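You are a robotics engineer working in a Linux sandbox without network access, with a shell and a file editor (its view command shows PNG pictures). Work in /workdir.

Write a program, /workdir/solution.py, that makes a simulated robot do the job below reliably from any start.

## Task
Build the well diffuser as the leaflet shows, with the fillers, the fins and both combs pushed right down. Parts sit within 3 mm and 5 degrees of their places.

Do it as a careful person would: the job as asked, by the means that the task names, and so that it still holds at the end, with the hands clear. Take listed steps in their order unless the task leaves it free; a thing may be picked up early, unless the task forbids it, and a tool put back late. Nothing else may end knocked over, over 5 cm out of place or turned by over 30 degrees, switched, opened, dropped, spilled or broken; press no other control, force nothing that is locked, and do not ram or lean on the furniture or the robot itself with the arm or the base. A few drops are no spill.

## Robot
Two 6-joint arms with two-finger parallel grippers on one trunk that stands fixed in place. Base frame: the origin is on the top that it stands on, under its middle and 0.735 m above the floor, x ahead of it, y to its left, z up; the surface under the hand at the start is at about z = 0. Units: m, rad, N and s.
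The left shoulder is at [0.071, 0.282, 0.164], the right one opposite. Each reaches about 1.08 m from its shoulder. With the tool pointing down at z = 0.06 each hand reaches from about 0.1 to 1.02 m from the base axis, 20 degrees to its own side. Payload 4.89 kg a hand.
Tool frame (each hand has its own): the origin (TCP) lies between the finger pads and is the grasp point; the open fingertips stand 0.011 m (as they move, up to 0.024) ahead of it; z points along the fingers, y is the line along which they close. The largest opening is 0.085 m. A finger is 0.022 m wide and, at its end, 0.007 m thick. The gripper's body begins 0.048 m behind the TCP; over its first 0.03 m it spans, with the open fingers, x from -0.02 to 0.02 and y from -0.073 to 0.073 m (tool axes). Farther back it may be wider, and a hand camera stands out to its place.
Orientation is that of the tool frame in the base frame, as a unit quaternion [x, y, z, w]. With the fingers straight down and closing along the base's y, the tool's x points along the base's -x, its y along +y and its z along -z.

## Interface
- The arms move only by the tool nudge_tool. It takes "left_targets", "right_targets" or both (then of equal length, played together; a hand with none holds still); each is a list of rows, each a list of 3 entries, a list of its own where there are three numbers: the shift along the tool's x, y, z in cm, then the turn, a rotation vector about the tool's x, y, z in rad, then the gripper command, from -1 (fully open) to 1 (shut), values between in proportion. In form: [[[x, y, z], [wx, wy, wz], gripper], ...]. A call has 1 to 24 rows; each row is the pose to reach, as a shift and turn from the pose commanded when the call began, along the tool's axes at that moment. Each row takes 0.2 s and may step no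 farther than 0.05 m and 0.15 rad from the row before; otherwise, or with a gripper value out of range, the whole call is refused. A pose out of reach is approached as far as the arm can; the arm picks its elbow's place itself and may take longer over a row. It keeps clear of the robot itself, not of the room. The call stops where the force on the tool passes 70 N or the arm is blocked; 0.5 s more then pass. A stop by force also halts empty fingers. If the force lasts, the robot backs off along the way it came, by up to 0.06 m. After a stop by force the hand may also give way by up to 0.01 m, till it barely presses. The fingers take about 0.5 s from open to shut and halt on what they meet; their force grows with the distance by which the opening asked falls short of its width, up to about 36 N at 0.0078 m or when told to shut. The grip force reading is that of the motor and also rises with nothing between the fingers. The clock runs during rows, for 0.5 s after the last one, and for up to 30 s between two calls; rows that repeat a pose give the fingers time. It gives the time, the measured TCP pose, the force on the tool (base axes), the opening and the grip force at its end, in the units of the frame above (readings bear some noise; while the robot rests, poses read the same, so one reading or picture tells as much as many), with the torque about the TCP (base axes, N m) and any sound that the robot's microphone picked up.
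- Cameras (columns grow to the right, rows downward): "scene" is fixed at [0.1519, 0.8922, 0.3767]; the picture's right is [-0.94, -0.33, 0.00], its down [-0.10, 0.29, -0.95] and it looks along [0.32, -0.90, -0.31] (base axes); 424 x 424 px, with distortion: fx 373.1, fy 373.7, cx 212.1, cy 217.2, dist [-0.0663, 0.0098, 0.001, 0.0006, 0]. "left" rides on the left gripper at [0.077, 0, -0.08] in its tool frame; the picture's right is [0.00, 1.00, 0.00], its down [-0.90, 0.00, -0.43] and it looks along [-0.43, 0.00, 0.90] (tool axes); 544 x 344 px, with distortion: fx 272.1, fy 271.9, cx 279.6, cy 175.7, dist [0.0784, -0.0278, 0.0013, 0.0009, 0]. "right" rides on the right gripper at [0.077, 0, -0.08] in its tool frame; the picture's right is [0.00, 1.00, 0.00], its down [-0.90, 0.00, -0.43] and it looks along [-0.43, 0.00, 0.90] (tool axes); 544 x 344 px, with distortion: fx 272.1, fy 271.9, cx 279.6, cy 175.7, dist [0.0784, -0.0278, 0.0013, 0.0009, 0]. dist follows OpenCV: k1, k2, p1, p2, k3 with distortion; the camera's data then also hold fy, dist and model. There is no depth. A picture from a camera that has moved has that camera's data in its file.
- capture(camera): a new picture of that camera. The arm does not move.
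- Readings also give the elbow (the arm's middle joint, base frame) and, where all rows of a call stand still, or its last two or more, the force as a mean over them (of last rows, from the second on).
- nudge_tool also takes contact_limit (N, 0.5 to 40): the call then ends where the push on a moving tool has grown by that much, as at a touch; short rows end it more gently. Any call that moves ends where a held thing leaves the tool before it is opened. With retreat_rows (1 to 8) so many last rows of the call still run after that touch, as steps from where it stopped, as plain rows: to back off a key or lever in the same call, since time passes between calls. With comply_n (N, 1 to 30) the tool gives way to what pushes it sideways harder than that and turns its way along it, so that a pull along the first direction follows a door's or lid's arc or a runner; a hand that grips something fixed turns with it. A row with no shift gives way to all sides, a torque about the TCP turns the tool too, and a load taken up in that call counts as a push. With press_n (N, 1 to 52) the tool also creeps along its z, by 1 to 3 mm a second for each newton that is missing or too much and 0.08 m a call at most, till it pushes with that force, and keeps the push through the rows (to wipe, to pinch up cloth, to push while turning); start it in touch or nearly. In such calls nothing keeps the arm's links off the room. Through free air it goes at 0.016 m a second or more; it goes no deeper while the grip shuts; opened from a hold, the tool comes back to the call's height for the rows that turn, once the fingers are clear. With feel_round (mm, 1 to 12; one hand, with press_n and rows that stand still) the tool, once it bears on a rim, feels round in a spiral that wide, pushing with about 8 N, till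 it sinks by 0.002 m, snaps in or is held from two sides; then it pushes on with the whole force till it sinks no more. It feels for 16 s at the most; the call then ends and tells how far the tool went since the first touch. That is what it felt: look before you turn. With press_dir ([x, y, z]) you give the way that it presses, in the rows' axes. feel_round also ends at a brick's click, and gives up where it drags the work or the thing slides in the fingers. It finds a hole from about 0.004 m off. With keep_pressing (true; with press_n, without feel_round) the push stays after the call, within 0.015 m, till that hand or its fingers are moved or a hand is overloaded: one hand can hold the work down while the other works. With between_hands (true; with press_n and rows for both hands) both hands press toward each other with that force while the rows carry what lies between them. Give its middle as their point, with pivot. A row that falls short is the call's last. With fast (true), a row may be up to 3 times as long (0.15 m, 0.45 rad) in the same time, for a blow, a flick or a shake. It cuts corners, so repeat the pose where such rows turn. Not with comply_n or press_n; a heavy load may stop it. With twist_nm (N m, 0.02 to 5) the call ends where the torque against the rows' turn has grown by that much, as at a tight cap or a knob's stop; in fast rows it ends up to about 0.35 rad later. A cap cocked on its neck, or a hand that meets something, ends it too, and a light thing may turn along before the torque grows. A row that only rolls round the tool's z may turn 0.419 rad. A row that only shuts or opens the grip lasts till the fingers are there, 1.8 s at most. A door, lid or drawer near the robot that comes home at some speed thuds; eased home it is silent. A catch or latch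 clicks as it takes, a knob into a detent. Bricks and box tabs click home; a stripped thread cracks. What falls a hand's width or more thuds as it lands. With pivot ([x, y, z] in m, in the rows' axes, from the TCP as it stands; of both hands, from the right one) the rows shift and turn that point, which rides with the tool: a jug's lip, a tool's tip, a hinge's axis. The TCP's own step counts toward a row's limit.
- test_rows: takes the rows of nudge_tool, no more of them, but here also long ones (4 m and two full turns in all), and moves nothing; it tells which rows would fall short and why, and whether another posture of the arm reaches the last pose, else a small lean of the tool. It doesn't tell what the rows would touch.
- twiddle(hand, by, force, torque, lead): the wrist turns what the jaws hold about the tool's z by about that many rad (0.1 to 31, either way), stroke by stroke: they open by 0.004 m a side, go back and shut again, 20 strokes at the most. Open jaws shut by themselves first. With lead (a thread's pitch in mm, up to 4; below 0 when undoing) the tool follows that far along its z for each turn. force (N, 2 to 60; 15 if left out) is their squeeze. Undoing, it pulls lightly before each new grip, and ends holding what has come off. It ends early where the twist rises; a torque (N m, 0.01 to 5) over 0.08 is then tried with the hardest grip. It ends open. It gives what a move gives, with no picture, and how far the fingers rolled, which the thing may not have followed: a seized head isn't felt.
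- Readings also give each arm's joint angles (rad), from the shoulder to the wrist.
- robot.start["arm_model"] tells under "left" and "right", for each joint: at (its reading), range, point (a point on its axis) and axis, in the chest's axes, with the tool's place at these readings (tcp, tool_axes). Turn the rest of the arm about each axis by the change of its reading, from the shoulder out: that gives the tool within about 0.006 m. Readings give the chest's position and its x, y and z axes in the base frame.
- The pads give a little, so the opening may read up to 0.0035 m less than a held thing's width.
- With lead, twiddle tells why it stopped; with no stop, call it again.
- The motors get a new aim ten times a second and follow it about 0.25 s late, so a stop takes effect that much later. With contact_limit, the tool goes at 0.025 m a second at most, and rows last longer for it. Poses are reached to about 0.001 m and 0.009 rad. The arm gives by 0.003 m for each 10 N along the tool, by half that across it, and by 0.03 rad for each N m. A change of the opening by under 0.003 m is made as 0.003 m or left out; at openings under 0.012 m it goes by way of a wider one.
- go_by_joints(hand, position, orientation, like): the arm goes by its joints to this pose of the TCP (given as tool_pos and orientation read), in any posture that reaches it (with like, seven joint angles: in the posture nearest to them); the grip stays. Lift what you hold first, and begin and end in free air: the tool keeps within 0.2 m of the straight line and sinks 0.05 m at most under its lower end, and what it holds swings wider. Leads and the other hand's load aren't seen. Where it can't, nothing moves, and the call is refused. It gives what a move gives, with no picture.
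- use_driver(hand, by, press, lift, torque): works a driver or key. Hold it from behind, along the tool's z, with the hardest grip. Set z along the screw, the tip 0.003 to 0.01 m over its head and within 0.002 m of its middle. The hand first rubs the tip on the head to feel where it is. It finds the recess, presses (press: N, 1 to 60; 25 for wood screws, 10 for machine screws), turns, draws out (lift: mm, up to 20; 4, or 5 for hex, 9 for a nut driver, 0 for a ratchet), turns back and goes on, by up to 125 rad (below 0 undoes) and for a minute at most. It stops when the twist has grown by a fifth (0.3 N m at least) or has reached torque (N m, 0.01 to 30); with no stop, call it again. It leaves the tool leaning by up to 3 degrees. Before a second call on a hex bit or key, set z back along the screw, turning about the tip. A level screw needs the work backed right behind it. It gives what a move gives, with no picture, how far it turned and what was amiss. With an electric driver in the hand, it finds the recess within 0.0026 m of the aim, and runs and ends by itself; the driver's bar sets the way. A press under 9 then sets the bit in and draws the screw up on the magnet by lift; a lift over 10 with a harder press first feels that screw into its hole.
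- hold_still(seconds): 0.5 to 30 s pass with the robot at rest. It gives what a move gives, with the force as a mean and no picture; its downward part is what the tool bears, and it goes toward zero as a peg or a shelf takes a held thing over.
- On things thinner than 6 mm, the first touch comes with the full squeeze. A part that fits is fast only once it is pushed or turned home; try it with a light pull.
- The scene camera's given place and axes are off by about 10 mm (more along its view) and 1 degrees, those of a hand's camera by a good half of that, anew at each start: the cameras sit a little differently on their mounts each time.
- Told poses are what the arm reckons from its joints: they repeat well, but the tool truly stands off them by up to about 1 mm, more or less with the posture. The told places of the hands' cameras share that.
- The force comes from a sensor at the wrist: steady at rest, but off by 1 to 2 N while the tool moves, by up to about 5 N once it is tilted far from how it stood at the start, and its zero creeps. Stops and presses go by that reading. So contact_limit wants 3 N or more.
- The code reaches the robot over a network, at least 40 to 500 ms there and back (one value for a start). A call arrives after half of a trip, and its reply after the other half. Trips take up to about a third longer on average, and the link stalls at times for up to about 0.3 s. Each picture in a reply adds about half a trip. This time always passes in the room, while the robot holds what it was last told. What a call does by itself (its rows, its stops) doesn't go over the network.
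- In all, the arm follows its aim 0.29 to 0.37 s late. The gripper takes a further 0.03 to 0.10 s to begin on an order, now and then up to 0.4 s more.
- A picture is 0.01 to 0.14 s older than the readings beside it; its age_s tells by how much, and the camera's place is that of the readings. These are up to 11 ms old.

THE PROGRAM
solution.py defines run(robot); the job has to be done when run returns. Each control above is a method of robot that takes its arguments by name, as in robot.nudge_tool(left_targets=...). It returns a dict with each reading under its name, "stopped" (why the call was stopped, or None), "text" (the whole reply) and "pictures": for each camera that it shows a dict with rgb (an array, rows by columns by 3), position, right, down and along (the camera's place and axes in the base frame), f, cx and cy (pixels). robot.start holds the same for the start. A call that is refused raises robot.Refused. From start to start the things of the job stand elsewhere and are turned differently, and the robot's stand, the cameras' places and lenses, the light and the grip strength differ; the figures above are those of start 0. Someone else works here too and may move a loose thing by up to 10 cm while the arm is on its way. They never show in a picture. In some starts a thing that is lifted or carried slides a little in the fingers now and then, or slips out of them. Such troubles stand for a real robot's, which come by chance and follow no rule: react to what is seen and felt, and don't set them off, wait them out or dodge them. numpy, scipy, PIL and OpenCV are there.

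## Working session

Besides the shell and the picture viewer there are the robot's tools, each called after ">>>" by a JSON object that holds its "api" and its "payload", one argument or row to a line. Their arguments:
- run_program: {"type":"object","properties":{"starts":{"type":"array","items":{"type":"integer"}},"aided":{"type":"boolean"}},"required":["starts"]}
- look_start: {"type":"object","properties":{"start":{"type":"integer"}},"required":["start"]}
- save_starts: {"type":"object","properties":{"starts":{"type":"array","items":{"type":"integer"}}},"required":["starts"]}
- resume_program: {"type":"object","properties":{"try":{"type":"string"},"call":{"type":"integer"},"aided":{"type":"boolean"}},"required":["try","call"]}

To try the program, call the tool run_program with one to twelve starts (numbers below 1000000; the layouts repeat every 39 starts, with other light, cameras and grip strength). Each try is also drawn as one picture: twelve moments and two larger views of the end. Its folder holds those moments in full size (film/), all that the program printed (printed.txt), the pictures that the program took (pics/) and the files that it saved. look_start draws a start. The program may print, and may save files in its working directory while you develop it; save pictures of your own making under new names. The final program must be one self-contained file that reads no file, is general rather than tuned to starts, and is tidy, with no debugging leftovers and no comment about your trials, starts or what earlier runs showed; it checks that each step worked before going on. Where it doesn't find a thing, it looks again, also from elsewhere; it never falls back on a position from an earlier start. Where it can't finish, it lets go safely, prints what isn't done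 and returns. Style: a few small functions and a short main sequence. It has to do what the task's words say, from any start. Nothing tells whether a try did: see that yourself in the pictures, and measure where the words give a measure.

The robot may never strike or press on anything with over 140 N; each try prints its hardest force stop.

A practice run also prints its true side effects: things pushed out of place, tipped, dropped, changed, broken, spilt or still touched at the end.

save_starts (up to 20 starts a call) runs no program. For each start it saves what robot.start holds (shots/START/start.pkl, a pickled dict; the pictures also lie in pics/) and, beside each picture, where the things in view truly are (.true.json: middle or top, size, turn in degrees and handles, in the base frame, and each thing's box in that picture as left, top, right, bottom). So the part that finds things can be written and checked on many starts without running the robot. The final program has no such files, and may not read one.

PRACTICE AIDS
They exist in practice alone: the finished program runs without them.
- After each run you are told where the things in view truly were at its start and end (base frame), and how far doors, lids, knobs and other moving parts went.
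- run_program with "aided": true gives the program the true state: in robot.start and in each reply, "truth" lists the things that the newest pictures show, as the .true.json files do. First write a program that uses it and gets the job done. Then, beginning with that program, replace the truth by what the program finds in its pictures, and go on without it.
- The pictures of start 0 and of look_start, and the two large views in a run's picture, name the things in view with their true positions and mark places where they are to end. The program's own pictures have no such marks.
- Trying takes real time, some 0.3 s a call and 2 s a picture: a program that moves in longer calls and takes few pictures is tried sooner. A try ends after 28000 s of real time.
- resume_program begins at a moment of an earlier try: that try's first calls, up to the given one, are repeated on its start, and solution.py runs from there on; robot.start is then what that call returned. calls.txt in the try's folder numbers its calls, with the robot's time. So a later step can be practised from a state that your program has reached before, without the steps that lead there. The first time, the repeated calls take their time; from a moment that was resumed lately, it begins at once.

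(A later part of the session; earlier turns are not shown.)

>>> {"api": "run_program", "payload": {
  "starts": [1,2,3,5,7,8,9,10,11,19],
  "aided": true
}}

```text
start 1: the program ran to its end; ended at 314 s after 207 calls; force stops 0; side effects: none; picture: runs/028_start1/film.png
truly, at the start (base frame, m): grooved backboard middle [0.351, 0.08, 0.016], turned -79.0 degrees; low well filler middle [0.158, 0.006, 0.012], turned -37.0 degrees; low well filler middle [0.104, -0.106, 0.012], turned -120.0 degrees; middling well filler middle [0.188, -0.215, 0.018], turned -91.0 degrees; middling well filler middle [0.409, -0.137, 0.018], turned 81.0 degrees; high well filler middle [0.462, -0.214, 0.024], turned -74.0 degrees; plywood fin middle [0.331, 0.491, 0.045], turned -25.0 degrees; plywood fin middle [0.319, 0.466, 0.045], turned -25.0 degrees; plywood fin middle [0.308, 0.44, 0.045], turned -25.0 degrees; plywood fin middle [0.296, 0.415, 0.045], turned -25.0 degrees; plywood fin middle [0.284, 0.389, 0.045], turned -25.0 degrees; plywood fin middle [0.272, 0.364, 0.045], turned -25.0 degrees; plywood fin middle [0.26, 0.339, 0.045], turned -25.0 degrees; plywood fin middle [0.249, 0.313, 0.045], turned -25.0 degrees; walnut comb middle [0.387, -0.31, 0.04], turned -10.0 degrees; walnut comb middle [0.381, -0.346, 0.04], turned -10.0 degrees
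truly, at the end (base frame, m): grooved backboard middle [0.35, 0.079, 0.016], turned -79.0 degrees; low well filler middle [0.369, -0.021, 0.03], turned 101.0 degrees; low well filler middle [0.33, 0.18, 0.03], turned -79.0 degrees; middling well filler middle [0.343, 0.112, 0.036], turned -79.0 degrees; middling well filler middle [0.356, 0.046, 0.036], turned 101.0 degrees; high well filler middle [0.35, 0.08, 0.042], turned -79.0 degrees; plywood fin middle [0.331, 0.491, 0.045], turned -25.0 degrees; plywood fin middle [0.319, 0.466, 0.045], turned -25.0 degrees; plywood fin middle [0.308, 0.44, 0.045], turned -25.0 degrees; plywood fin middle [0.296, 0.415, 0.045], turned -25.0 degrees; plywood fin middle [0.284, 0.389, 0.045], turned -25.0 degrees; plywood fin middle [0.272, 0.364, 0.045], turned -25.0 degrees; plywood fin middle [0.26, 0.339, 0.045], turned -25.0 degrees; plywood fin middle [0.249, 0.313, 0.045], turned -25.0 degrees; walnut comb middle [0.387, -0.31, 0.04], turned -10.0 degrees; walnut comb middle [0.381, -0.346, 0.04], turned -10.0 degrees
Not finished: the left arm cannot make room

start 2: the program ran to its end; ended at 200 s after 167 calls; force stops 0; side effects: well floor3 is still touched; picture: runs/028_start2/film.png
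truly, at the start (base frame, m): grooved backboard middle [0.25, 0.112, 0.016], turned -179.0 degrees; low well filler middle [0.132, -0.062, 0.012], turned 156.0 degrees; low well filler middle [0.105, -0.174, 0.012], turned -119.0 degrees; middling well filler middle [0.253, -0.093, 0.018], turned 10.0 degrees; high well filler middle [0.357, -0.216, 0.024], turned -92.0 degrees; plywood fin middle [0.261, 0.452, 0.045], turned -24.0 degrees; plywood fin middle [0.25, 0.426, 0.045], turned -24.0 degrees; plywood fin middle [0.239, 0.401, 0.045], turned -24.0 degrees; plywood fin middle [0.227, 0.375, 0.045], turned -24.0 degrees; plywood fin middle [0.216, 0.35, 0.045], turned -24.0 degrees; plywood fin middle [0.205, 0.324, 0.045], turned -24.0 degrees; plywood fin middle [0.194, 0.298, 0.045], turned -24.0 degrees; plywood fin middle [0.182, 0.273, 0.045], turned -24.0 degrees; walnut comb middle [0.342, -0.321, 0.04], turned -3.0 degrees; walnut comb middle [0.341, -0.357, 0.04], turned -3.0 degrees; leaflet middle [0.556, 0.0, 0.133], turned -99.0 degrees
truly, at the end (base frame, m): grooved backboard middle [0.25, 0.111, 0.016], turned -179.0 degrees; low well filler middle [0.149, 0.11, 0.03], turned -179.0 degrees; low well filler middle [0.353, 0.112, 0.03], turned 1.0 degrees; middling well filler middle [0.082, -0.272, 0.043], turned -69.0 degrees; middling well filler middle [0.216, 0.11, 0.036], turned 1.0 degrees; high well filler middle [0.357, -0.216, 0.024], turned -92.0 degrees; plywood fin middle [0.25, 0.426, 0.045], turned -24.0 degrees; plywood fin middle [0.239, 0.401, 0.045], turned -24.0 degrees; plywood fin middle [0.227, 0.375, 0.045], turned -24.0 degrees; plywood fin middle [0.216, 0.35, 0.045], turned -24.0 degrees; plywood fin middle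 [0.205, 0.324, 0.045], turned -24.0 degrees; plywood fin middle [0.194, 0.298, 0.045], turned -24.0 degrees; plywood fin middle [0.182, 0.273, 0.045], turned -24.0 degrees; walnut comb middle [0.342, -0.321, 0.04], turned -3.0 degrees; walnut comb middle [0.341, -0.357, 0.04], turned -3.0 degrees; slotted comb holder middle [0.342, -0.339, 0.013], turned -93.0 degrees
Not finished: the middling filler cannot be carried to the board

start 3: the program ran to its end; ended at 983 s after 504 calls; force stops 0; side effects: none; picture: runs/028_start3/film.png
truly, at the start (base frame, m): grooved backboard middle [0.188, 0.1, 0.016], turned -94.0 degrees; low well filler middle [0.202, -0.091, 0.012], turned -90.0 degrees; low well filler middle [0.175, -0.158, 0.012], turned -89.0 degrees; middling well filler middle [0.176, -0.212, 0.018], turned -95.0 degrees; middling well filler middle [0.344, -0.061, 0.018], turned 67.0 degrees; high well filler middle [0.395, -0.215, 0.024], turned 76.0 degrees; plywood fin middle [0.252, 0.533, 0.045], turned 11.0 degrees; plywood fin middle [0.258, 0.505, 0.045], turned 11.0 degrees; plywood fin middle [0.263, 0.478, 0.045], turned 11.0 degrees; plywood fin middle [0.268, 0.45, 0.045], turned 11.0 degrees; plywood fin middle [0.274, 0.423, 0.045], turned 11.0 degrees; plywood fin middle [0.279, 0.395, 0.045], turned 11.0 degrees; plywood fin middle [0.284, 0.368, 0.045], turned 11.0 degrees; plywood fin middle [0.29, 0.34, 0.045], turned 11.0 degrees; walnut comb middle [0.353, -0.328, 0.04], turned -30.0 degrees; walnut comb middle [0.335, -0.359, 0.04], turned -30.0 degrees
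truly, at the end (base frame, m): grooved backboard middle [0.188, 0.099, 0.016], turned -94.0 degrees; low well filler middle [0.196, 0.201, 0.03], turned -94.0 degrees; middling well filler middle [0.19, 0.133, 0.036], turned -94.0 degrees; middling well filler middle [0.185, 0.065, 0.036], turned 86.0 degrees; high well filler middle [0.188, 0.099, 0.042], turned 86.0 degrees; plywood fin middle [0.197, 0.217, 0.045], turned -4.0 degrees; plywood fin middle [0.194, 0.184, 0.045], turned -4.0 degrees; plywood fin middle [0.192, 0.15, 0.045], turned -4.0 degrees; plywood fin middle [0.189, 0.116, 0.045], turned 176.0 degrees; plywood fin middle [0.187, 0.082, 0.045], turned 176.0 degrees; plywood fin middle [0.184, 0.048, 0.045], turned 176.0 degrees; plywood fin middle [0.181, 0.014, 0.045], turned 176.0 degrees; plywood fin middle [0.179, -0.02, 0.045], turned -4.0 degrees; walnut comb middle [0.241, 0.095, 0.05], turned 86.0 degrees; walnut comb middle [0.134, 0.103, 0.05], turned 86.0 degrees; leaflet middle [0.453, -0.945, 0.133], turned -97.0 degrees

start 5: the program ran to its end; ended at 822 s after 515 calls; force stops 0; side effects: none; picture: runs/028_start5/film.png
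truly, at the start (base frame, m): grooved backboard middle [0.249, 0.091, 0.016], turned 27.0 degrees; low well filler middle [0.296, -0.091, 0.012], turned -90.0 degrees; middling well filler middle [0.382, -0.18, 0.018], turned -180.0 degrees; high well filler middle [0.482, -0.199, 0.024], turned 178.0 degrees; plywood fin middle [0.482, 0.462, 0.045], turned -8.0 degrees; plywood fin middle [0.478, 0.434, 0.045], turned -8.0 degrees; plywood fin middle [0.474, 0.406, 0.045], turned -8.0 degrees; plywood fin middle [0.47, 0.379, 0.045], turned -8.0 degrees; plywood fin middle [0.466, 0.351, 0.045], turned -8.0 degrees; plywood fin middle [0.462, 0.323, 0.045], turned -8.0 degrees; plywood fin middle [0.458, 0.295, 0.045], turned -8.0 degrees; plywood fin middle [0.454, 0.268, 0.045], turned -8.0 degrees; walnut comb middle [0.318, -0.335, 0.04], turned -12.0 degrees; walnut comb middle [0.311, -0.37, 0.04], turned -12.0 degrees; leaflet middle [0.667, 0.054, 0.133], turned -97.0 degrees; slotted fin holder middle [0.468, 0.365, 0.013], turned -98.0 degrees
truly, at the end (base frame, m): grooved backboard middle [0.25, 0.091, 0.016], turned 28.0 degrees; low well filler middle [0.341, 0.138, 0.03], turned 28.0 degrees; middling well filler middle [0.221, 0.075, 0.036], turned 28.0 degrees; middling well filler middle [0.281, 0.106, 0.036], turned -152.0 degrees; high well filler middle [0.251, 0.091, 0.042], turned -152.0 degrees; plywood fin middle [0.356, 0.146, 0.045], turned -62.0 degrees; plywood fin middle [0.326, 0.13, 0.045], turned -62.0 degrees; plywood fin middle [0.296, 0.114, 0.045], turned -62.0 degrees; plywood fin middle [0.266, 0.099, 0.045], turned -62.0 degrees; plywood fin middle [0.235, 0.083, 0.045], turned -62.0 degrees; plywood fin middle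 [0.205, 0.067, 0.045], turned -62.0 degrees; plywood fin middle [0.175, 0.052, 0.045], turned -62.0 degrees; plywood fin middle [0.145, 0.036, 0.045], turned -62.0 degrees; walnut comb middle [0.276, 0.043, 0.05], turned 28.0 degrees; walnut comb middle [0.226, 0.139, 0.05], turned -153.0 degrees; two-inch tile block middle [0.385, 0.813, 0.025], turned -97.0 degrees

start 7: the program ran to its end; ended at 337 s after 231 calls; force stops 0; side effects: none; picture: runs/028_start7/film.png
truly, at the start (base frame, m): grooved backboard middle [0.291, -0.005, 0.016], turned 94.0 degrees; low well filler middle [0.134, -0.13, 0.012], turned -73.0 degrees; low well filler middle [0.226, -0.256, 0.012], turned -105.0 degrees; middling well filler middle [0.257, -0.333, 0.018], turned 91.0 degrees; middling well filler middle [0.475, -0.303, 0.018], turned 176.0 degrees; high well filler middle [0.365, -0.231, 0.024], turned -82.0 degrees; plywood fin middle [0.3, 0.429, 0.045], turned -6.0 degrees; plywood fin middle [0.297, 0.401, 0.045], turned -6.0 degrees; plywood fin middle [0.295, 0.374, 0.045], turned -6.0 degrees; plywood fin middle [0.292, 0.346, 0.045], turned -6.0 degrees; plywood fin middle [0.289, 0.318, 0.045], turned -6.0 degrees; plywood fin middle [0.287, 0.29, 0.045], turned -6.0 degrees; plywood fin middle [0.284, 0.262, 0.045], turned -6.0 degrees; plywood fin middle [0.281, 0.234, 0.045], turned -6.0 degrees; walnut comb middle [0.368, -0.425, 0.04], turned -21.0 degrees; walnut comb middle [0.355, -0.458, 0.04], turned -21.0 degrees
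truly, at the end (base frame, m): grooved backboard middle [0.291, -0.005, 0.016], turned 94.0 degrees; low well filler middle [0.298, -0.107, 0.03], turned -86.0 degrees; low well filler middle [0.284, 0.096, 0.03], turned -86.0 degrees; middling well filler middle [0.293, -0.04, 0.036], turned 94.0 degrees; middling well filler middle [0.288, 0.029, 0.036], turned 94.0 degrees; high well filler middle [0.366, -0.199, 0.014], turned 124.0 degrees; plywood fin middle [0.3, 0.429, 0.045], turned -6.0 degrees; plywood fin middle [0.297, 0.401, 0.045], turned -6.0 degrees; plywood fin middle [0.295, 0.374, 0.045], turned -6.0 degrees; plywood fin middle [0.292, 0.346, 0.045], turned -6.0 degrees; plywood fin middle [0.289, 0.318, 0.045], turned -6.0 degrees; plywood fin middle [0.287, 0.29, 0.045], turned -6.0 degrees; plywood fin middle [0.284, 0.262, 0.045], turned -6.0 degrees; plywood fin middle [0.281, 0.234, 0.045], turned -6.0 degrees; walnut comb middle [0.368, -0.425, 0.04], turned -21.0 degrees; walnut comb middle [0.355, -0.458, 0.04], turned -21.0 degrees
Not finished: no high filler was found

start 8: the program ran to its end; ended at 307 s after 348 calls; force stops 0; side effects: none; picture: runs/028_start8/film.png
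truly, at the start (base frame, m): grooved backboard middle [0.296, 0.033, 0.016], turned 171.0 degrees; low well filler middle [0.131, -0.132, 0.012], turned 106.0 degrees; middling well filler middle [0.112, -0.287, 0.018], turned -102.0 degrees; middling well filler middle [0.406, -0.141, 0.018], turned 133.0 degrees; high well filler middle [0.402, -0.286, 0.024], turned -108.0 degrees; plywood fin middle [0.32, 0.413, 0.045], turned -14.0 degrees; plywood fin middle [0.314, 0.385, 0.045], turned -14.0 degrees; plywood fin middle [0.307, 0.358, 0.045], turned -14.0 degrees; plywood fin middle [0.3, 0.331, 0.045], turned -14.0 degrees; plywood fin middle [0.294, 0.304, 0.045], turned -14.0 degrees; plywood fin middle [0.287, 0.277, 0.045], turned -14.0 degrees; plywood fin middle [0.281, 0.249, 0.045], turned -14.0 degrees; plywood fin middle [0.274, 0.222, 0.045], turned -14.0 degrees; walnut comb middle [0.324, -0.378, 0.04], turned 3.0 degrees; walnut comb middle [0.325, -0.414, 0.04], turned 3.0 degrees; leaflet middle [0.594, 0.012, 0.133], turned -94.0 degrees
truly, at the end (base frame, m): grooved backboard middle [0.296, 0.032, 0.016], turned 171.0 degrees; low well filler middle [0.396, 0.017, 0.03], turned 171.0 degrees; low well filler middle [0.194, 0.048, 0.03], turned -9.0 degrees; middling well filler middle [0.112, -0.287, 0.018], turned -102.0 degrees; middling well filler middle [0.329, 0.027, 0.036], turned 171.0 degrees; high well filler middle [0.402, -0.286, 0.024], turned -108.0 degrees; plywood fin middle [0.32, 0.413, 0.045], turned -14.0 degrees; plywood fin middle [0.314, 0.385, 0.045], turned -14.0 degrees; plywood fin middle [0.307, 0.358, 0.045], turned -14.0 degrees; plywood fin middle [0.3, 0.331, 0.045], turned -14.0 degrees; plywood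 fin middle [0.294, 0.304, 0.045], turned -14.0 degrees; plywood fin middle [0.287, 0.277, 0.045], turned -14.0 degrees; plywood fin middle [0.281, 0.249, 0.045], turned -14.0 degrees; plywood fin middle [0.274, 0.222, 0.045], turned -14.0 degrees; walnut comb middle [0.324, -0.378, 0.04], turned 3.0 degrees; walnut comb middle [0.325, -0.414, 0.04], turned 3.0 degrees
Not finished: the left arm cannot make room

start 9: the program ran to its end; ended at 471 s after 289 calls; force stops 0; side effects: none; picture: runs/028_start9/film.png
truly, at the start (base frame, m): grooved backboard middle [0.333, -0.001, 0.016], turned -86.0 degrees; middling well filler middle [0.21, -0.321, 0.018], turned -85.0 degrees; middling well filler middle [0.355, -0.21, 0.018], turned -101.0 degrees; high well filler middle [0.397, -0.285, 0.024], turned -80.0 degrees; plywood fin middle [0.389, 0.403, 0.045], turned 19.0 degrees; plywood fin middle [0.398, 0.377, 0.045], turned 19.0 degrees; plywood fin middle [0.408, 0.351, 0.045], turned 19.0 degrees; plywood fin middle [0.417, 0.324, 0.045], turned 19.0 degrees; plywood fin middle [0.426, 0.298, 0.045], turned 19.0 degrees; plywood fin middle [0.436, 0.271, 0.045], turned 19.0 degrees; plywood fin middle [0.445, 0.245, 0.045], turned 19.0 degrees; plywood fin middle [0.454, 0.219, 0.045], turned 19.0 degrees; walnut comb middle [0.304, -0.419, 0.04], turned 25.0 degrees; walnut comb middle [0.319, -0.452, 0.04], turned 25.0 degrees; leaflet middle [0.598, -0.096, 0.133], turned -96.0 degrees; slotted fin holder middle [0.422, 0.311, 0.013], turned -71.0 degrees
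truly, at the end (base frame, m): grooved backboard middle [0.333, 0.0, 0.016], turned -86.0 degrees; low well filler middle [0.339, -0.102, 0.03], turned -86.0 degrees; low well filler middle [0.326, 0.102, 0.03], turned -86.0 degrees; middling well filler middle [0.33, 0.034, 0.036], turned -86.0 degrees; middling well filler middle [0.335, -0.034, 0.036], turned -86.0 degrees; high well filler middle [0.308, -0.198, 0.014], turned 108.0 degrees; plywood fin middle [0.389, 0.403, 0.045], turned 19.0 degrees; plywood fin middle [0.398, 0.377, 0.045], turned 19.0 degrees; plywood fin middle [0.408, 0.351, 0.045], turned 19.0 degrees; plywood fin middle [0.417, 0.324, 0.045], turned 19.0 degrees; plywood fin middle [0.426, 0.298, 0.045], turned 19.0 degrees; plywood fin middle [0.436, 0.271, 0.045], turned 19.0 degrees; plywood fin middle [0.445, 0.245, 0.045], turned 19.0 degrees; plywood fin middle [0.454, 0.219, 0.045], turned 19.0 degrees; walnut comb middle [0.304, -0.419, 0.04], turned 25.0 degrees; walnut comb middle [0.319, -0.452, 0.04], turned 25.0 degrees
Not finished: no high filler was found

start 10: the program ran to its end; ended at 860 s after 518 calls; force stops 0; side effects: none; picture: runs/028_start10/film.png
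truly, at the start (base frame, m): grooved backboard middle [0.307, -0.15, 0.016], turned 176.0 degrees; low well filler middle [0.234, -0.349, 0.012], turned -91.0 degrees; low well filler middle [0.275, -0.398, 0.012], turned -85.0 degrees; middling well filler middle [0.229, -0.476, 0.018], turned -68.0 degrees; middling well filler middle [0.262, -0.287, 0.018], turned 84.0 degrees; high well filler middle [0.458, -0.47, 0.024], turned 105.0 degrees; plywood fin middle [0.402, 0.252, 0.045], turned 10.0 degrees; plywood fin middle [0.407, 0.224, 0.045], turned 10.0 degrees; plywood fin middle [0.412, 0.197, 0.045], turned 10.0 degrees; plywood fin middle [0.417, 0.169, 0.045], turned 10.0 degrees; plywood fin middle [0.421, 0.142, 0.045], turned 10.0 degrees; plywood fin middle [0.426, 0.114, 0.045], turned 10.0 degrees; plywood fin middle [0.431, 0.087, 0.045], turned 10.0 degrees; plywood fin middle [0.436, 0.059, 0.045], turned 10.0 degrees; walnut comb middle [0.204, -0.572, 0.04], turned 18.0 degrees; walnut comb middle [0.215, -0.606, 0.04], turned 18.0 degrees
truly, at the end (base frame, m): grooved backboard middle [0.307, -0.152, 0.016], turned 176.0 degrees; low well filler middle [0.409, -0.159, 0.03], turned -4.0 degrees; low well filler middle [0.206, -0.145, 0.03], turned -4.0 degrees; middling well filler middle [0.274, -0.15, 0.036], turned -4.0 degrees; middling well filler middle [0.341, -0.155, 0.036], turned 176.0 degrees; high well filler middle [0.308, -0.152, 0.042], turned 176.0 degrees; plywood fin middle [0.189, -0.144, 0.045], turned -94.0 degrees; plywood fin middle [0.223, -0.146, 0.045], turned -94.0 degrees; plywood fin middle [0.256, -0.149, 0.045], turned -94.0 degrees; plywood fin middle [0.29, -0.151, 0.045], turned -94.0 degrees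; plywood fin middle [0.324, -0.153, 0.045], turned -94.0 degrees; plywood fin middle [0.358, -0.155, 0.045], turned -94.0 degrees; plywood fin middle [0.392, -0.158, 0.045], turned -94.0 degrees; plywood fin middle [0.426, -0.16, 0.045], turned -94.0 degrees; walnut comb middle [0.311, -0.098, 0.05], turned 176.0 degrees; maple sample middle [0.289, -0.944, 0.008], turned -102.0 degrees

start 11: the program ran to its end; ended at 906 s after 541 calls; force stops 0; side effects: none; picture: runs/028_start11/film.png
truly, at the start (base frame, m): grooved backboard middle [0.262, -0.06, 0.016], turned -121.0 degrees; low well filler middle [0.142, -0.274, 0.012], turned -64.0 degrees; middling well filler middle [0.219, -0.395, 0.018], turned -122.0 degrees; middling well filler middle [0.385, -0.281, 0.018], turned -108.0 degrees; high well filler middle [0.402, -0.358, 0.024], turned -102.0 degrees; plywood fin middle [0.308, 0.338, 0.045], turned 22.0 degrees; plywood fin middle [0.318, 0.312, 0.045], turned 22.0 degrees; plywood fin middle [0.329, 0.286, 0.045], turned 22.0 degrees; plywood fin middle [0.339, 0.261, 0.045], turned 22.0 degrees; plywood fin middle [0.35, 0.235, 0.045], turned 22.0 degrees; plywood fin middle [0.36, 0.209, 0.045], turned 22.0 degrees; plywood fin middle [0.371, 0.183, 0.045], turned 22.0 degrees; plywood fin middle [0.381, 0.157, 0.045], turned 22.0 degrees; walnut comb middle [0.301, -0.484, 0.04], turned 2.0 degrees; walnut comb middle [0.303, -0.52, 0.04], turned 2.0 degrees; leaflet middle [0.596, -0.194, 0.133], turned -95.0 degrees
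truly, at the end (base frame, m): grooved backboard middle [0.262, -0.058, 0.016], turned -121.0 degrees; low well filler middle [0.315, 0.029, 0.03], turned -121.0 degrees; middling well filler middle [0.28, -0.029, 0.036], turned -121.0 degrees; middling well filler middle [0.244, -0.088, 0.036], turned -121.0 degrees; high well filler middle [0.261, -0.058, 0.042], turned -121.0 degrees; plywood fin middle [0.323, 0.043, 0.045], turned -31.0 degrees; plywood fin middle [0.306, 0.014, 0.045], turned -31.0 degrees; plywood fin middle [0.288, -0.015, 0.045], turned -31.0 degrees; plywood fin middle [0.27, -0.044, 0.045], turned -31.0 degrees; plywood fin middle [0.253, -0.073, 0.045], turned -31.0 degrees; plywood fin middle [0.235, -0.102, 0.045], turned -31.0 degrees; plywood fin middle [0.218, -0.131, 0.045], turned -31.0 degrees; plywood fin middle [0.2, -0.16, 0.045], turned -31.0 degrees; walnut comb middle [0.215, -0.031, 0.05], turned -121.0 degrees; maple sample middle [0.289, -0.844, 0.008], turned -102.0 degrees; doweled backer middle [0.44, 0.91, 0.013], turned -97.0 degrees

start 19: the program ran to its end; ended at 119 s after 118 calls; force stops 0; side effects: none; picture: runs/028_start19/film.png
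truly, at the start (base frame, m): grooved backboard middle [0.344, -0.523, 0.016], turned 90.0 degrees; low well filler middle [0.087, -0.595, 0.012], turned -90.0 degrees; low well filler middle [0.137, -0.697, 0.012], turned -131.0 degrees; middling well filler middle [0.076, -0.807, 0.018], turned -90.0 degrees; middling well filler middle [0.33, -0.761, 0.018], turned -107.0 degrees; high well filler middle [0.349, -0.825, 0.024], turned -82.0 degrees; plywood fin middle [0.247, -0.091, 0.045], turned 0.0 degrees; plywood fin middle [0.247, -0.119, 0.045], turned 0.0 degrees; plywood fin middle [0.247, -0.147, 0.045], turned 0.0 degrees; plywood fin middle [0.247, -0.175, 0.045], turned 0.0 degrees; plywood fin middle [0.246, -0.203, 0.045], turned 0.0 degrees; plywood fin middle [0.246, -0.231, 0.045], turned 0.0 degrees; plywood fin middle [0.246, -0.259, 0.045], turned 0.0 degrees; plywood fin middle [0.246, -0.287, 0.045], turned 0.0 degrees; walnut comb middle [0.109, -0.905, 0.04], turned -7.0 degrees; walnut comb middle [0.105, -0.941, 0.04], turned -7.0 degrees
truly, at the end (base frame, m): grooved backboard middle [0.345, -0.522, 0.016], turned 90.0 degrees; low well filler middle [0.345, -0.624, 0.03], turned -90.0 degrees; low well filler middle [0.137, -0.697, 0.012], turned -131.0 degrees; middling well filler middle [0.076, -0.807, 0.018], turned -90.0 degrees; middling well filler middle [0.33, -0.761, 0.018], turned -107.0 degrees; high well filler middle [0.349, -0.825, 0.024], turned -82.0 degrees; plywood fin middle [0.247, -0.091, 0.045], turned 0.0 degrees; plywood fin middle [0.247, -0.119, 0.045], turned 0.0 degrees; plywood fin middle [0.247, -0.147, 0.045], turned 0.0 degrees; plywood fin middle [0.247, -0.175, 0.045], turned 0.0 degrees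; plywood fin middle [0.246, -0.203, 0.045], turned 0.0 degrees; plywood fin middle [0.246, -0.231, 0.045], turned 0.0 degrees; plywood fin middle [0.246, -0.259, 0.045], turned 0.0 degrees; plywood fin middle [0.246, -0.287, 0.045], turned 0.0 degrees; walnut comb middle [0.109, -0.905, 0.04], turned -7.0 degrees; walnut comb middle [0.105, -0.941, 0.04], turned -7.0 degrees
Not finished: the right arm cannot make room
```

```bash
cd /workdir; ls; wc -l src/*.py; cat src/a_base.py src/d_arm.py
```

```text
__pycache__
dev
pics
runs
shots
solution.py
src
start0
   61 src/a_base.py
  240 src/b_vision.py
  240 src/c_things.py
  180 src/d_arm.py
  240 src/e_bench.py
  262 src/f_job.py
 1223 total
import cv2
import numpy as np
from scipy import ndimage
from scipy.optimize import least_squares
from scipy.spatial.transform import Rotation

FULL_OPENING = 0.085
CAMERA_TILT = np.radians(25.5)


def pose(at=(0, 0, 0), turn=(0, 0, 0)):
    """A 4 x 4 pose from a place and a rotation vector."""
    T = np.eye(4)
    T[:3, :3] = Rotation.from_rotvec(turn).as_matrix()
    T[:3, 3] = at
    return T


def flat(x, y, z, yaw):
    return pose((x, y, z), (0, 0, yaw))


def shift(x=0.0, y=0.0, z=0.0):
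    return pose((x, y, z))


def inv(T):
    return np.linalg.inv(T)


def apply(T, points):
    return np.asarray(points) @ T[:3, :3].T + T[:3, 3]


def turn_of(T):
    return Rotation.from_matrix(T[:3, :3]).as_rotvec()


def yaw_of(T):
    """Heading of a pose, read from its y axis so that it ignores pitch."""
    return np.arctan2(-T[0, 1], T[1, 1])


def wrap(angle):
    return (angle + np.pi) % (2 * np.pi) - np.pi


def hand_down(at, yaw=0.0, pitch=0.0, roll=0.0):
    """The tool pointing down; at yaw 0 it closes along y with its camera on the -x side."""
    T = pose(at)
    T[:3, :3] = Rotation.from_euler("ZYX", [yaw, np.pi + pitch, -roll]).as_matrix()
    return T


def between(A, B, s):
    T = A @ pose(turn=s * turn_of(inv(A) @ B))
    T[:3, 3] = (1 - s) * A[:3, 3] + s * B[:3, 3]
    return T


CAMERA_MOUNT = pose((0.077, 0, -0.08), (0, -CAMERA_TILT, 0)) @ pose(turn=(0, 0, np.pi / 2))


# ---------------------------------------------------------------- one arm

FINGERTIP = 0.0235
WRIST_OFFSET = 0.134
TRAVEL_HEIGHT = 0.2
HIGH = 0.42
GIVE = 0.00042  # how far the aim runs ahead of the hand for each newton of a push


class Stuck(Exception):
    """The job cannot go on."""


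class Dropped(Exception):
    """A part has left the fingers."""


class Arm:
    def __init__(self, robot, side):
        self.robot, self.side = robot, side
        self.base = np.array(robot.start["arm_model"][side]["point"][0][:2])
        self.out = np.sign(self.base[1])
        self.mount, self.calibrated = CAMERA_MOUNT, False
        self.opening = FULL_OPENING
        self.bias = np.zeros(3)
        self.parked = None
        self.holding = None  # the opening on the part in the hand
        self.read(robot.start)
        self.aim = self.tool  # the pose last commanded, from which rows count

    def read(self, reply):
        def get(name):
            return np.array(reply[f"{self.side}_{name}"], float)

        self.tool = pose(get("tool_pos") + self.bias, Rotation.from_quat(get("orientation")).as_rotvec())
        self.force, self.width = get("ft_force"), float(get("grip_width"))
        self.stopped = reply["stopped"]
        if self.stopped:
            self.aim = self.tool
        if self.holding and (self.width < self.holding - 0.002 or "left the tool" in (self.stopped or "")):
            self.holding = None
            raise Dropped

    def look(self):
        view = View(self.robot.capture(camera=self.side)["pictures"][self.side], self.mount, self.width)
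        self.bias += 0.5 * (view.tool[:3, 3] - self.tool[:3, 3])
        self.tool = view.tool
        return view

    def rows(self, poses):
        grip = float(np.clip(1 - 2 * self.opening / FULL_OPENING, -1, 1))
        rows, last = [], np.zeros(3)
        for T in poses:
            step = inv(self.aim) @ T
            turn = turn_of(step)
            if np.linalg.norm(turn - last) > np.pi:
                turn *= 1 - 2 * np.pi / np.linalg.norm(turn)
            rows.append([(100 * step[:3, 3]).tolist(), turn.tolist(), grip])
            last = turn
        return {f"{self.side}_targets": rows}

    def move(self, *goals, pace=0.04, **options):
        """Go straight through some poses; False if the arm was stopped or fell short."""
        poses, last = [], self.aim
        for goal in goals:
            step = inv(last) @ goal
            n = int(max(np.linalg.norm(step[:3, 3]) / pace, np.linalg.norm(turn_of(step)) / 0.13)) + 1
            poses += [between(last, goal, (k + 1) / n) for k in range(n)]
            last = goal
        self.parked = None
        while poses:
            turns = [np.linalg.norm(turn_of(inv(self.aim) @ T)) for T in poses[:24]]
            n = next((k for k, turn in enumerate(turns) if turn > 2.5), len(turns))
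            rows, self.aim, poses = self.rows(poses[:n]), poses[n - 1], poses[n:]
            self.read(self.robot.nudge_tool(**rows, **options))
            miss = inv(self.tool) @ self.aim
            if self.stopped or np.linalg.norm(miss[:3, 3]) > 0.015 or np.linalg.norm(turn_of(miss)) > 0.05:
                if "contact_limit" not in options: note("move ended", self.stopped, miss[:3, 3] * 1e3)  #D
                return False
        return True

    def settle(self, goal, via=()):
        """Go to a pose in free air, and correct the landing as far as the arm's steps allow."""
        self.move(*via, goal, pace=0.01)
        for _ in range(3):
            slip, turn = (self.tool - goal)[:3, 3], turn_of(self.tool @ inv(goal))
            slip, turn = slip * (np.abs(slip) > 0.00065), turn * (np.abs(turn) > 0.0055)
            if not slip.any() and not turn.any():
                break
            aim = pose(turn=0.6 * turn) @ self.aim
            aim[:3, 3] = self.aim[:3, 3] + 0.6 * slip
            self.aim = aim
            self.move(goal)

    def push(self, force, **options):
        """Press straight down with some force, then ease off."""
        down = -self.aim[2, :3]
        self.read(self.robot.nudge_tool(**self.rows([self.aim] * 6), press_n=force, press_dir=down.tolist(), **options))
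        reached, felt = self.tool, np.clip(self.force[2], 0, force)
        self.aim = raised(reached, -GIVE * felt)
        self.move(raised(reached, -0.001))
        note("  push", felt, "->", self.force, (self.tool - reached)[:3, 3] * 1e3)  #D

    def fingers(self, opening):
        self.opening, self.holding = opening, None
        self.move(self.aim)

    def grip(self, width):
        """Shut the fingers; whether they hold something of that width."""
        self.fingers(0)
        note("gripped", self.width)  #D
        if -0.002 < self.width - width < 0.0015:
            self.holding = self.width
        return self.holding is not None

    def heading(self, T):
        """Direction of the arm's plane with the tool at T."""
        wrist = apply(T, (0, 0, -0.242))[:2] - self.base
        return np.arctan2(wrist[1], wrist[0]) + self.out * np.arcsin(min(WRIST_OFFSET / np.linalg.norm(wrist), 1))

    def facing(self, heading, ahead, height):
        """The upright tool pose that has the arm's plane in that direction."""
        at = apply(flat(*self.base, 0, heading), (ahead, -self.out * WRIST_OFFSET, height))
        return hand_down(at, heading)

    def shoulder(self, heading):
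        """Where the shoulder's housing hangs, low over the bench."""
        return apply(flat(*self.base, 0, heading), (0, -self.out * 0.138, 0))[:2]

    def route(self, goal, height, start=None):
        """Waypoints up to a height, over and round the arm's own foot, and down to the goal."""
        start = self.aim if start is None else start
        ends = [backed_off(T, max(height - T[2, 3], 0) / max(-T[2, 2], 0.7)) for T in (start, goal)]
        yaws = [self.heading(T) + wrap(yaw_of(T) - self.heading(T)) for T in (start, goal)]
        tilts = [flat(0, 0, 0, -yaw_of(T)) @ T for T in ends]
        a, b = (complex(*(T[:2, 3] - self.base)) for T in ends)
        way = []
        for s in np.linspace(0, 1, min(int(max(abs(b - a) / 0.12, abs(yaws[1] - yaws[0]) / 0.5)), 9) + 2):
            spot = (1 - s) * a + s * b
            if abs(np.angle(b) - np.angle(a)) > 1.5:
                spot = abs(spot) * np.exp(1j * ((1 - s) * np.angle(a) + s * np.angle(b)))
            if 0 < s < 1:
                spot *= max(1, 0.32 / abs(spot))
            T = flat(0, 0, 0, (1 - s) * yaws[0] + s * yaws[1]) @ between(*tilts, s)
            T[:3, 3] = *(self.base + (spot.real, spot.imag)), (1 - s) * ends[0][2, 3] + s * ends[1][2, 3]
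            way.append(T)
        return way + [goal]

    def reaches(self, way):
        try:
            return "every row is in reach" in self.robot.test_rows(**self.rows(way))["text"]
        except self.robot.Refused:
            return False


def backed_off(T, distance):
    return T @ shift(z=-distance)


def raised(T, height):
    return shift(z=height) @ T


def aimed(at, distance, yaw, pitch):
    """The tool pose whose camera has a point in the free upper part of its picture."""
    T = hand_down((0, 0, 0), yaw, pitch)
    T[:3, 3] = np.array(at) - apply(T @ CAMERA_MOUNT, distance * np.array([0, -0.14, 0.99]))
    return T


def hand_boxes(opening):
    """The room that the hand takes up, in the tool's frame."""
    boxes = [Box((0.08, 0.08, 0.2), shift(z=-0.16)), Box((0.04, 0.135, 0.04), shift(z=-0.068)),
             Box((0.05, 0.06, 0.04), shift(0.08, 0, -0.09))]
    for width, thickness, start, end in ((0.022, 0.008, 0, 0.02), (0.024, 0.016, 0.02, 0.038), (0.038, 0.033, 0.038, 0.075)):
        boxes += [Box((width, thickness, end - start), shift(0, side * (opening + thickness) / 2, FINGERTIP - (start + end) / 2))
                  for side in (-1, 1)]
    return boxes
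```

```bash
cd /workdir; cat src/e_bench.py
```

```text
# ---------------------------------------------------------------- the bench

SURVEY = [(0.3, 0.25), (0.28, -0.2), (0.4, -0.35), (0.25, -0.7), (0.4, 0.05), (0.12, -0.12), (0.3, 0.6)]
MAST = (0.0, 0.0)


def short_of_wall(T):
    """Whether the hand and the wrist stay in front of the wall behind the bench."""
    return all(x < 0.63 - 0.12 * abs(y) for x, y, _ in apply(T, [(0, 0, 0), (0, 0, -0.242)]))


class Bench:
    """What is known of the things on the bench, and the two arms that work there."""

    def __init__(self, robot):
        self.arms = [Arm(robot, "left"), Arm(robot, "right")]
        self.board = None
        self.fitted = []  # in the board's frame
        self.loose = []
        self.stands = {}

    def assembly(self):
        return [] if self.board is None else [box.moved(self.board) for box in (BOARD, *self.fitted)]

    def solids(self, without=None):
        return [box for box in (*self.assembly(), *self.loose, *self.stands.values()) if box is not without]

    def other(self, arm):
        return self.arms[arm is self.arms[0]]

    def nearest_first(self, at):
        return sorted(self.arms, key=lambda arm: np.linalg.norm(arm.base - at[:2]))

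    # ------------------------------------------------------------ room to move

    def shoulder_free(self, arm, headings, without=None):
        """Whether the shoulder's housing misses the tall parts while the arm turns through these headings."""
        swept = np.array([(*arm.shoulder(h), 0.077) for h in (arm.heading(arm.aim), *np.linspace(min(headings), max(headings), 50))])
        gaps = [box.distance(swept) for box in self.solids(without) if box.height > 0.077]
        return all(gap.min() > min(0.028, gap[0] - 0.002) for gap in gaps)

    def load_free(self, arm, way, load):
        """Whether a held part misses the robot's own columns along a way."""
        other = self.other(arm)
        columns = [MAST, arm.base, other.base, other.shoulder(other.heading(other.tool))]
        for A, B in zip(way, way[1:]):
            for T in (between(A, B, s) for s in (0.33, 0.67, 1)):
                box = load.moved(T)
                spots = [(*spot, box.place[2, 3]) for spot in (*columns, arm.shoulder(arm.heading(T)))]
                if box.distance(spots).min() < 0.08:
                    return False
        return True

    def hand_room(self, T, opening, without=None):
        """The least gap between the hand and the bench top or any known thing."""
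        hand = [box.moved(T) for box in hand_boxes(opening)]
        gaps = [box.corners()[:, 2].min() for box in hand]
        for thing in self.solids(without):
            if thing.distance(T[:3, 3]) < 0.2:
                points = thing.edges(thing.place[:3, 3] + (0, 0, 1))[:, :3]
                gaps += [min(box.distance(points).min(), thing.distance(box.corners()).min()) for box in hand]
        return min(gaps)

    def clearing(self, way, load):
        """The height of the hand at which a held part just clears the things along a way."""
        spots = np.vstack([np.linspace(A[:3, 3], B[:3, 3], 4) for A, B in zip(way, way[1:])]) * (1, 1, 0)
        reach = np.linalg.norm(load.corners(), axis=1).max()
        top = max([box.height for box in self.solids() if box.distance(spots).min() < reach + 0.04], default=0)
        hang = max(T[2, 3] - load.moved(T).corners()[:, 2].min() for T in way)
        return top + hang + 0.02 + 0.12 * load.size[0]

    def way_to(self, arm, goal, height=TRAVEL_HEIGHT, load=None, beyond=(), without=None):
        """A way that the arm can take to a pose and on through some more, or None."""
        def route(height, by_hub):
            hub = arm.facing(-0.3 * arm.out, 0.4, height + 0.05)
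            return arm.route(hub, height) + arm.route(goal, height, hub) if by_hub else arm.route(goal, height)

        if not all(short_of_wall(T) for T in (goal, *beyond)):
            return None
        for by_hub in (False, True):
            way = route(height, by_hub)
            if load is not None:
                way = route(self.clearing(way, load), by_hub)
            whole = [*way, *beyond]
            if not self.shoulder_free(arm, [arm.heading(T) for T in whole], without):
                return None
            if (load is None or self.load_free(arm, whole, load)) and arm.reaches(whole):
                return way
        return None

    def travel(self, arm, goal, height=TRAVEL_HEIGHT, load=None):
        way = self.way_to(arm, goal, height, load)
        return way is not None and arm.move(*way)

    def park(self, arm, turn=1.3):
        """Swing an arm up and outwards, as far as its shoulder has room."""
        if arm.parked == turn:
            return
        now = arm.heading(arm.tool)
        if self.board is None:
            heading = arm.out * max(arm.out * now, 0)
        else:
            headings = arm.out * np.arange(turn, -0.5, -0.1)
            heading = next((h for h in headings if self.shoulder_free(arm, [now, h - 0.05, h + 0.05])), now)
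        if not any(self.travel(arm, arm.facing(heading, 0.5, HIGH), height) for height in (0.3, TRAVEL_HEIGHT, HIGH)):
            raise Stuck(f"the {arm.side} arm cannot make room")
        arm.parked = turn

    def take_over(self, arm, turn=1.3):
        self.park(self.other(arm), turn)

    # ------------------------------------------------------------ finding things

    def overviews(self, first=None):
        """Pictures from high up, over one spot after another."""
        for x, y in ([] if first is None else [first[:2]]) + SURVEY:
            spot = min(x, 0.41 - 0.12 * abs(y)), y
            for arm in self.nearest_first(np.array(spot)):
                self.take_over(arm)
                arm.opening = 0.016
                if any(self.travel(arm, aimed((*spot, 0), 0.54, yaw, 0.35), 0.32) for yaw in (0, -1.0 * arm.out)):
                    yield arm, arm.look()
                    break

    def views_round(self, arm, at):
        """Pictures of a spot from several sides."""
        arm.opening = 0.016
        towards = np.arctan2(*(at[:2] - arm.base)[::-1])
        for yaw, pitch, distance, aside in [(0, 0.35, 0.42, 0), (0.6, 0.3, 0.3, -0.08), (1.4, 0.3, 0.24, 0),
                                            (0, -0.1, 0.24, 0.06), (-1.3, 0.3, 0.24, 0), (-0.6, 0, 0.26, 0)]:
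            if self.travel(arm, aimed(apply(flat(*at, towards), (0, aside, 0)), distance, towards + yaw, pitch), 0.16):
                yield arm.look()

    def spot_board(self, view):
        """Take the empty board's rough pose from a picture that shows enough of it."""
        mask = ndimage.grey_closing(evidence(view, "beech"), 9)
        for near, _ in blobs(view, mask > 0.7, BOARD_TOP, 0.1):
            score, place = locate(view, mask, [BOARD], near, 0.12, HALF_TURN, 0.004, 0.012)
            note("board outline", score)  #D
            if score > 0.5 and fit_board(view, place, [], [], (0.01, 0.01, 0.02, 1e-6, 1e-6, 0.1), (5, 4, 3, 2))[0] > 0.5:
                self.board = place
                return True
        return False

    def spot_parts(self, view, kind):
        """Add the parts of a kind that a picture shows to the loose ones."""
        known = [box for box in self.solids() if getattr(box, "kind", None) != kind and box is not self.stands.get(kind)]
        count = self.missing(kind) if kind in ROWS else 1
        for score, place in sorted(sightings(view, kind, count, known), key=lambda sighting: -sighting[0]):
            parts = [part.moved(place) for part in standing(kind, count)]
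            if score < 0.5 or not self.missing(kind) or any(box.distance(parts[0].place[:3, 3]) < 0.01 for box in self.loose):
                continue
            share = 1
            if kind not in ROWS:
                parts[0].place, share, _ = fit_pose(view, parts[0].own_edges, parts[0].place, LEVEL, known, (3, 2, 2))
            note("sighting", kind, score, share, place[:2, 3])  #D
            if share > 0.65:
                self.loose += parts
                if kind in ROWS and count == ROWS[kind][0]:
                    self.stands[kind] = Box(ROWS[kind][2], place @ shift(z=ROWS[kind][2][2] / 2))

    def missing(self, kind):
        return sum(want == kind for want, _ in LEAFLET) - sum(part.kind == kind for part in (*self.fitted, *self.loose))

    def survey(self):
        """Find the board, learn from it how the cameras sit, and find the parts."""
        seen = []
        for arm, view in self.overviews():
            seen.append((arm, view))
            if self.board is None and not self.spot_board(view):
                continue
            while seen:
                arm, view = seen.pop()
                self.calibrate(arm)
                view.mount = arm.mount
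                for kind in ("fin", "comb", "low filler", "middling filler", "high filler"):
                    if self.missing(kind):
                        self.spot_parts(view, kind)
            if not any(self.missing(kind) for kind in KINDS):
                break
        if self.board is None:
            raise Stuck("the board was not found")
        if "fin" in self.stands:
            self.search("fin", self.stands["fin"].place[:3, 3])

    def search(self, kind, first=None):
        """Forget where the parts of a kind were and look until at least one is found."""
        for _, view in self.overviews(first):
            self.loose = [part for part in self.loose if part.kind != kind]
            self.spot_parts(view, kind)
            if any(part.kind == kind for part in self.loose):
                return
        raise Stuck(f"no {kind} was found")

    def calibrate(self, arm):
        """Look at the board from several sides to learn how this hand's camera sits."""
        if arm.calibrated or np.linalg.norm(self.board[:2, 3] - arm.base) > 0.85:
            return arm.calibrated
        self.take_over(arm)
        views = []
        for view in self.views_round(arm, apply(self.board, (0, 0, BOARD_TOP))):
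            if views or self.fitted or self.spot_board(view):
                board, share, _ = calibrate(views + [view], self.board, self.fitted)
                note("calibrating", arm.side, len(views), share, board[:2, 3], yaw_of(board), (inv(CAMERA_MOUNT) @ view.mount)[:3, 3] * 1e3)  #D
                views = views + [view] if share > 0.85 else []
                if views:
                    self.board, arm.mount = board, view.mount
            if len(views) == 5:
                break
        arm.calibrated = len(views) >= 4
        return arm.calibrated

    def sight_board(self, view, hidden=()):
        """Measure the board anew, which may have been moved; False if the picture does not show it well."""
        mask, outline = evidence(view, "any", hidden), self.board
        for reach, turn in ((0.11, 0.5), (0.05, 0.2), (0.02, 0.08)):
            yaws = yaw_of(outline) + np.linspace(-turn, turn, 11)
            _, outline = locate(view, mask, [BOARD, *self.fitted], outline[:2, 3], reach, yaws, 0.0025, 0.012)
        share, board = fit_board(view, self.board, self.fitted, hidden, LEVEL, (4, 2, 2))
        if apart(BOARD, outline, board) > 0.012:
            share, board = max((share, board), fit_board(view, outline, self.fitted, hidden, LEVEL, (8, 4, 2, 2)), key=lambda fit: fit[0])
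        note("board", share, "outline %.0f" % (apart(BOARD, outline, board) * 1e3), (inv(self.board) @ board)[:2, 3] * 1e3, yaw_of(inv(self.board) @ board) * 1e3)  #D
        if share > (0.55 if apart(BOARD, outline, board) < 0.012 else 0.75):
            self.board = board
            return True
        return False

    def sight_part(self, view, part):
        """Measure a standing part anew from close by; False if it is not about where it was."""
        hidden = self.assembly()
        score, place = locate_one(view, part, hidden)
        others = [box for box in self.solids(part) if box not in self.stands.values()]
        place, share, loose = fit_part(view, Part(part.kind, place), LEVEL, others)
        note("part", part.kind, score, share, loose[[0, 1, 5]] * 1e3, (inv(part.place) @ place)[:2, 3] * 1e3, yaw_of(inv(part.place) @ place) * 1e3)  #D
        if score > 0.5 and share > 0.6 and loose[0] < 0.002:
            part.place = place
            return True
        return False
```

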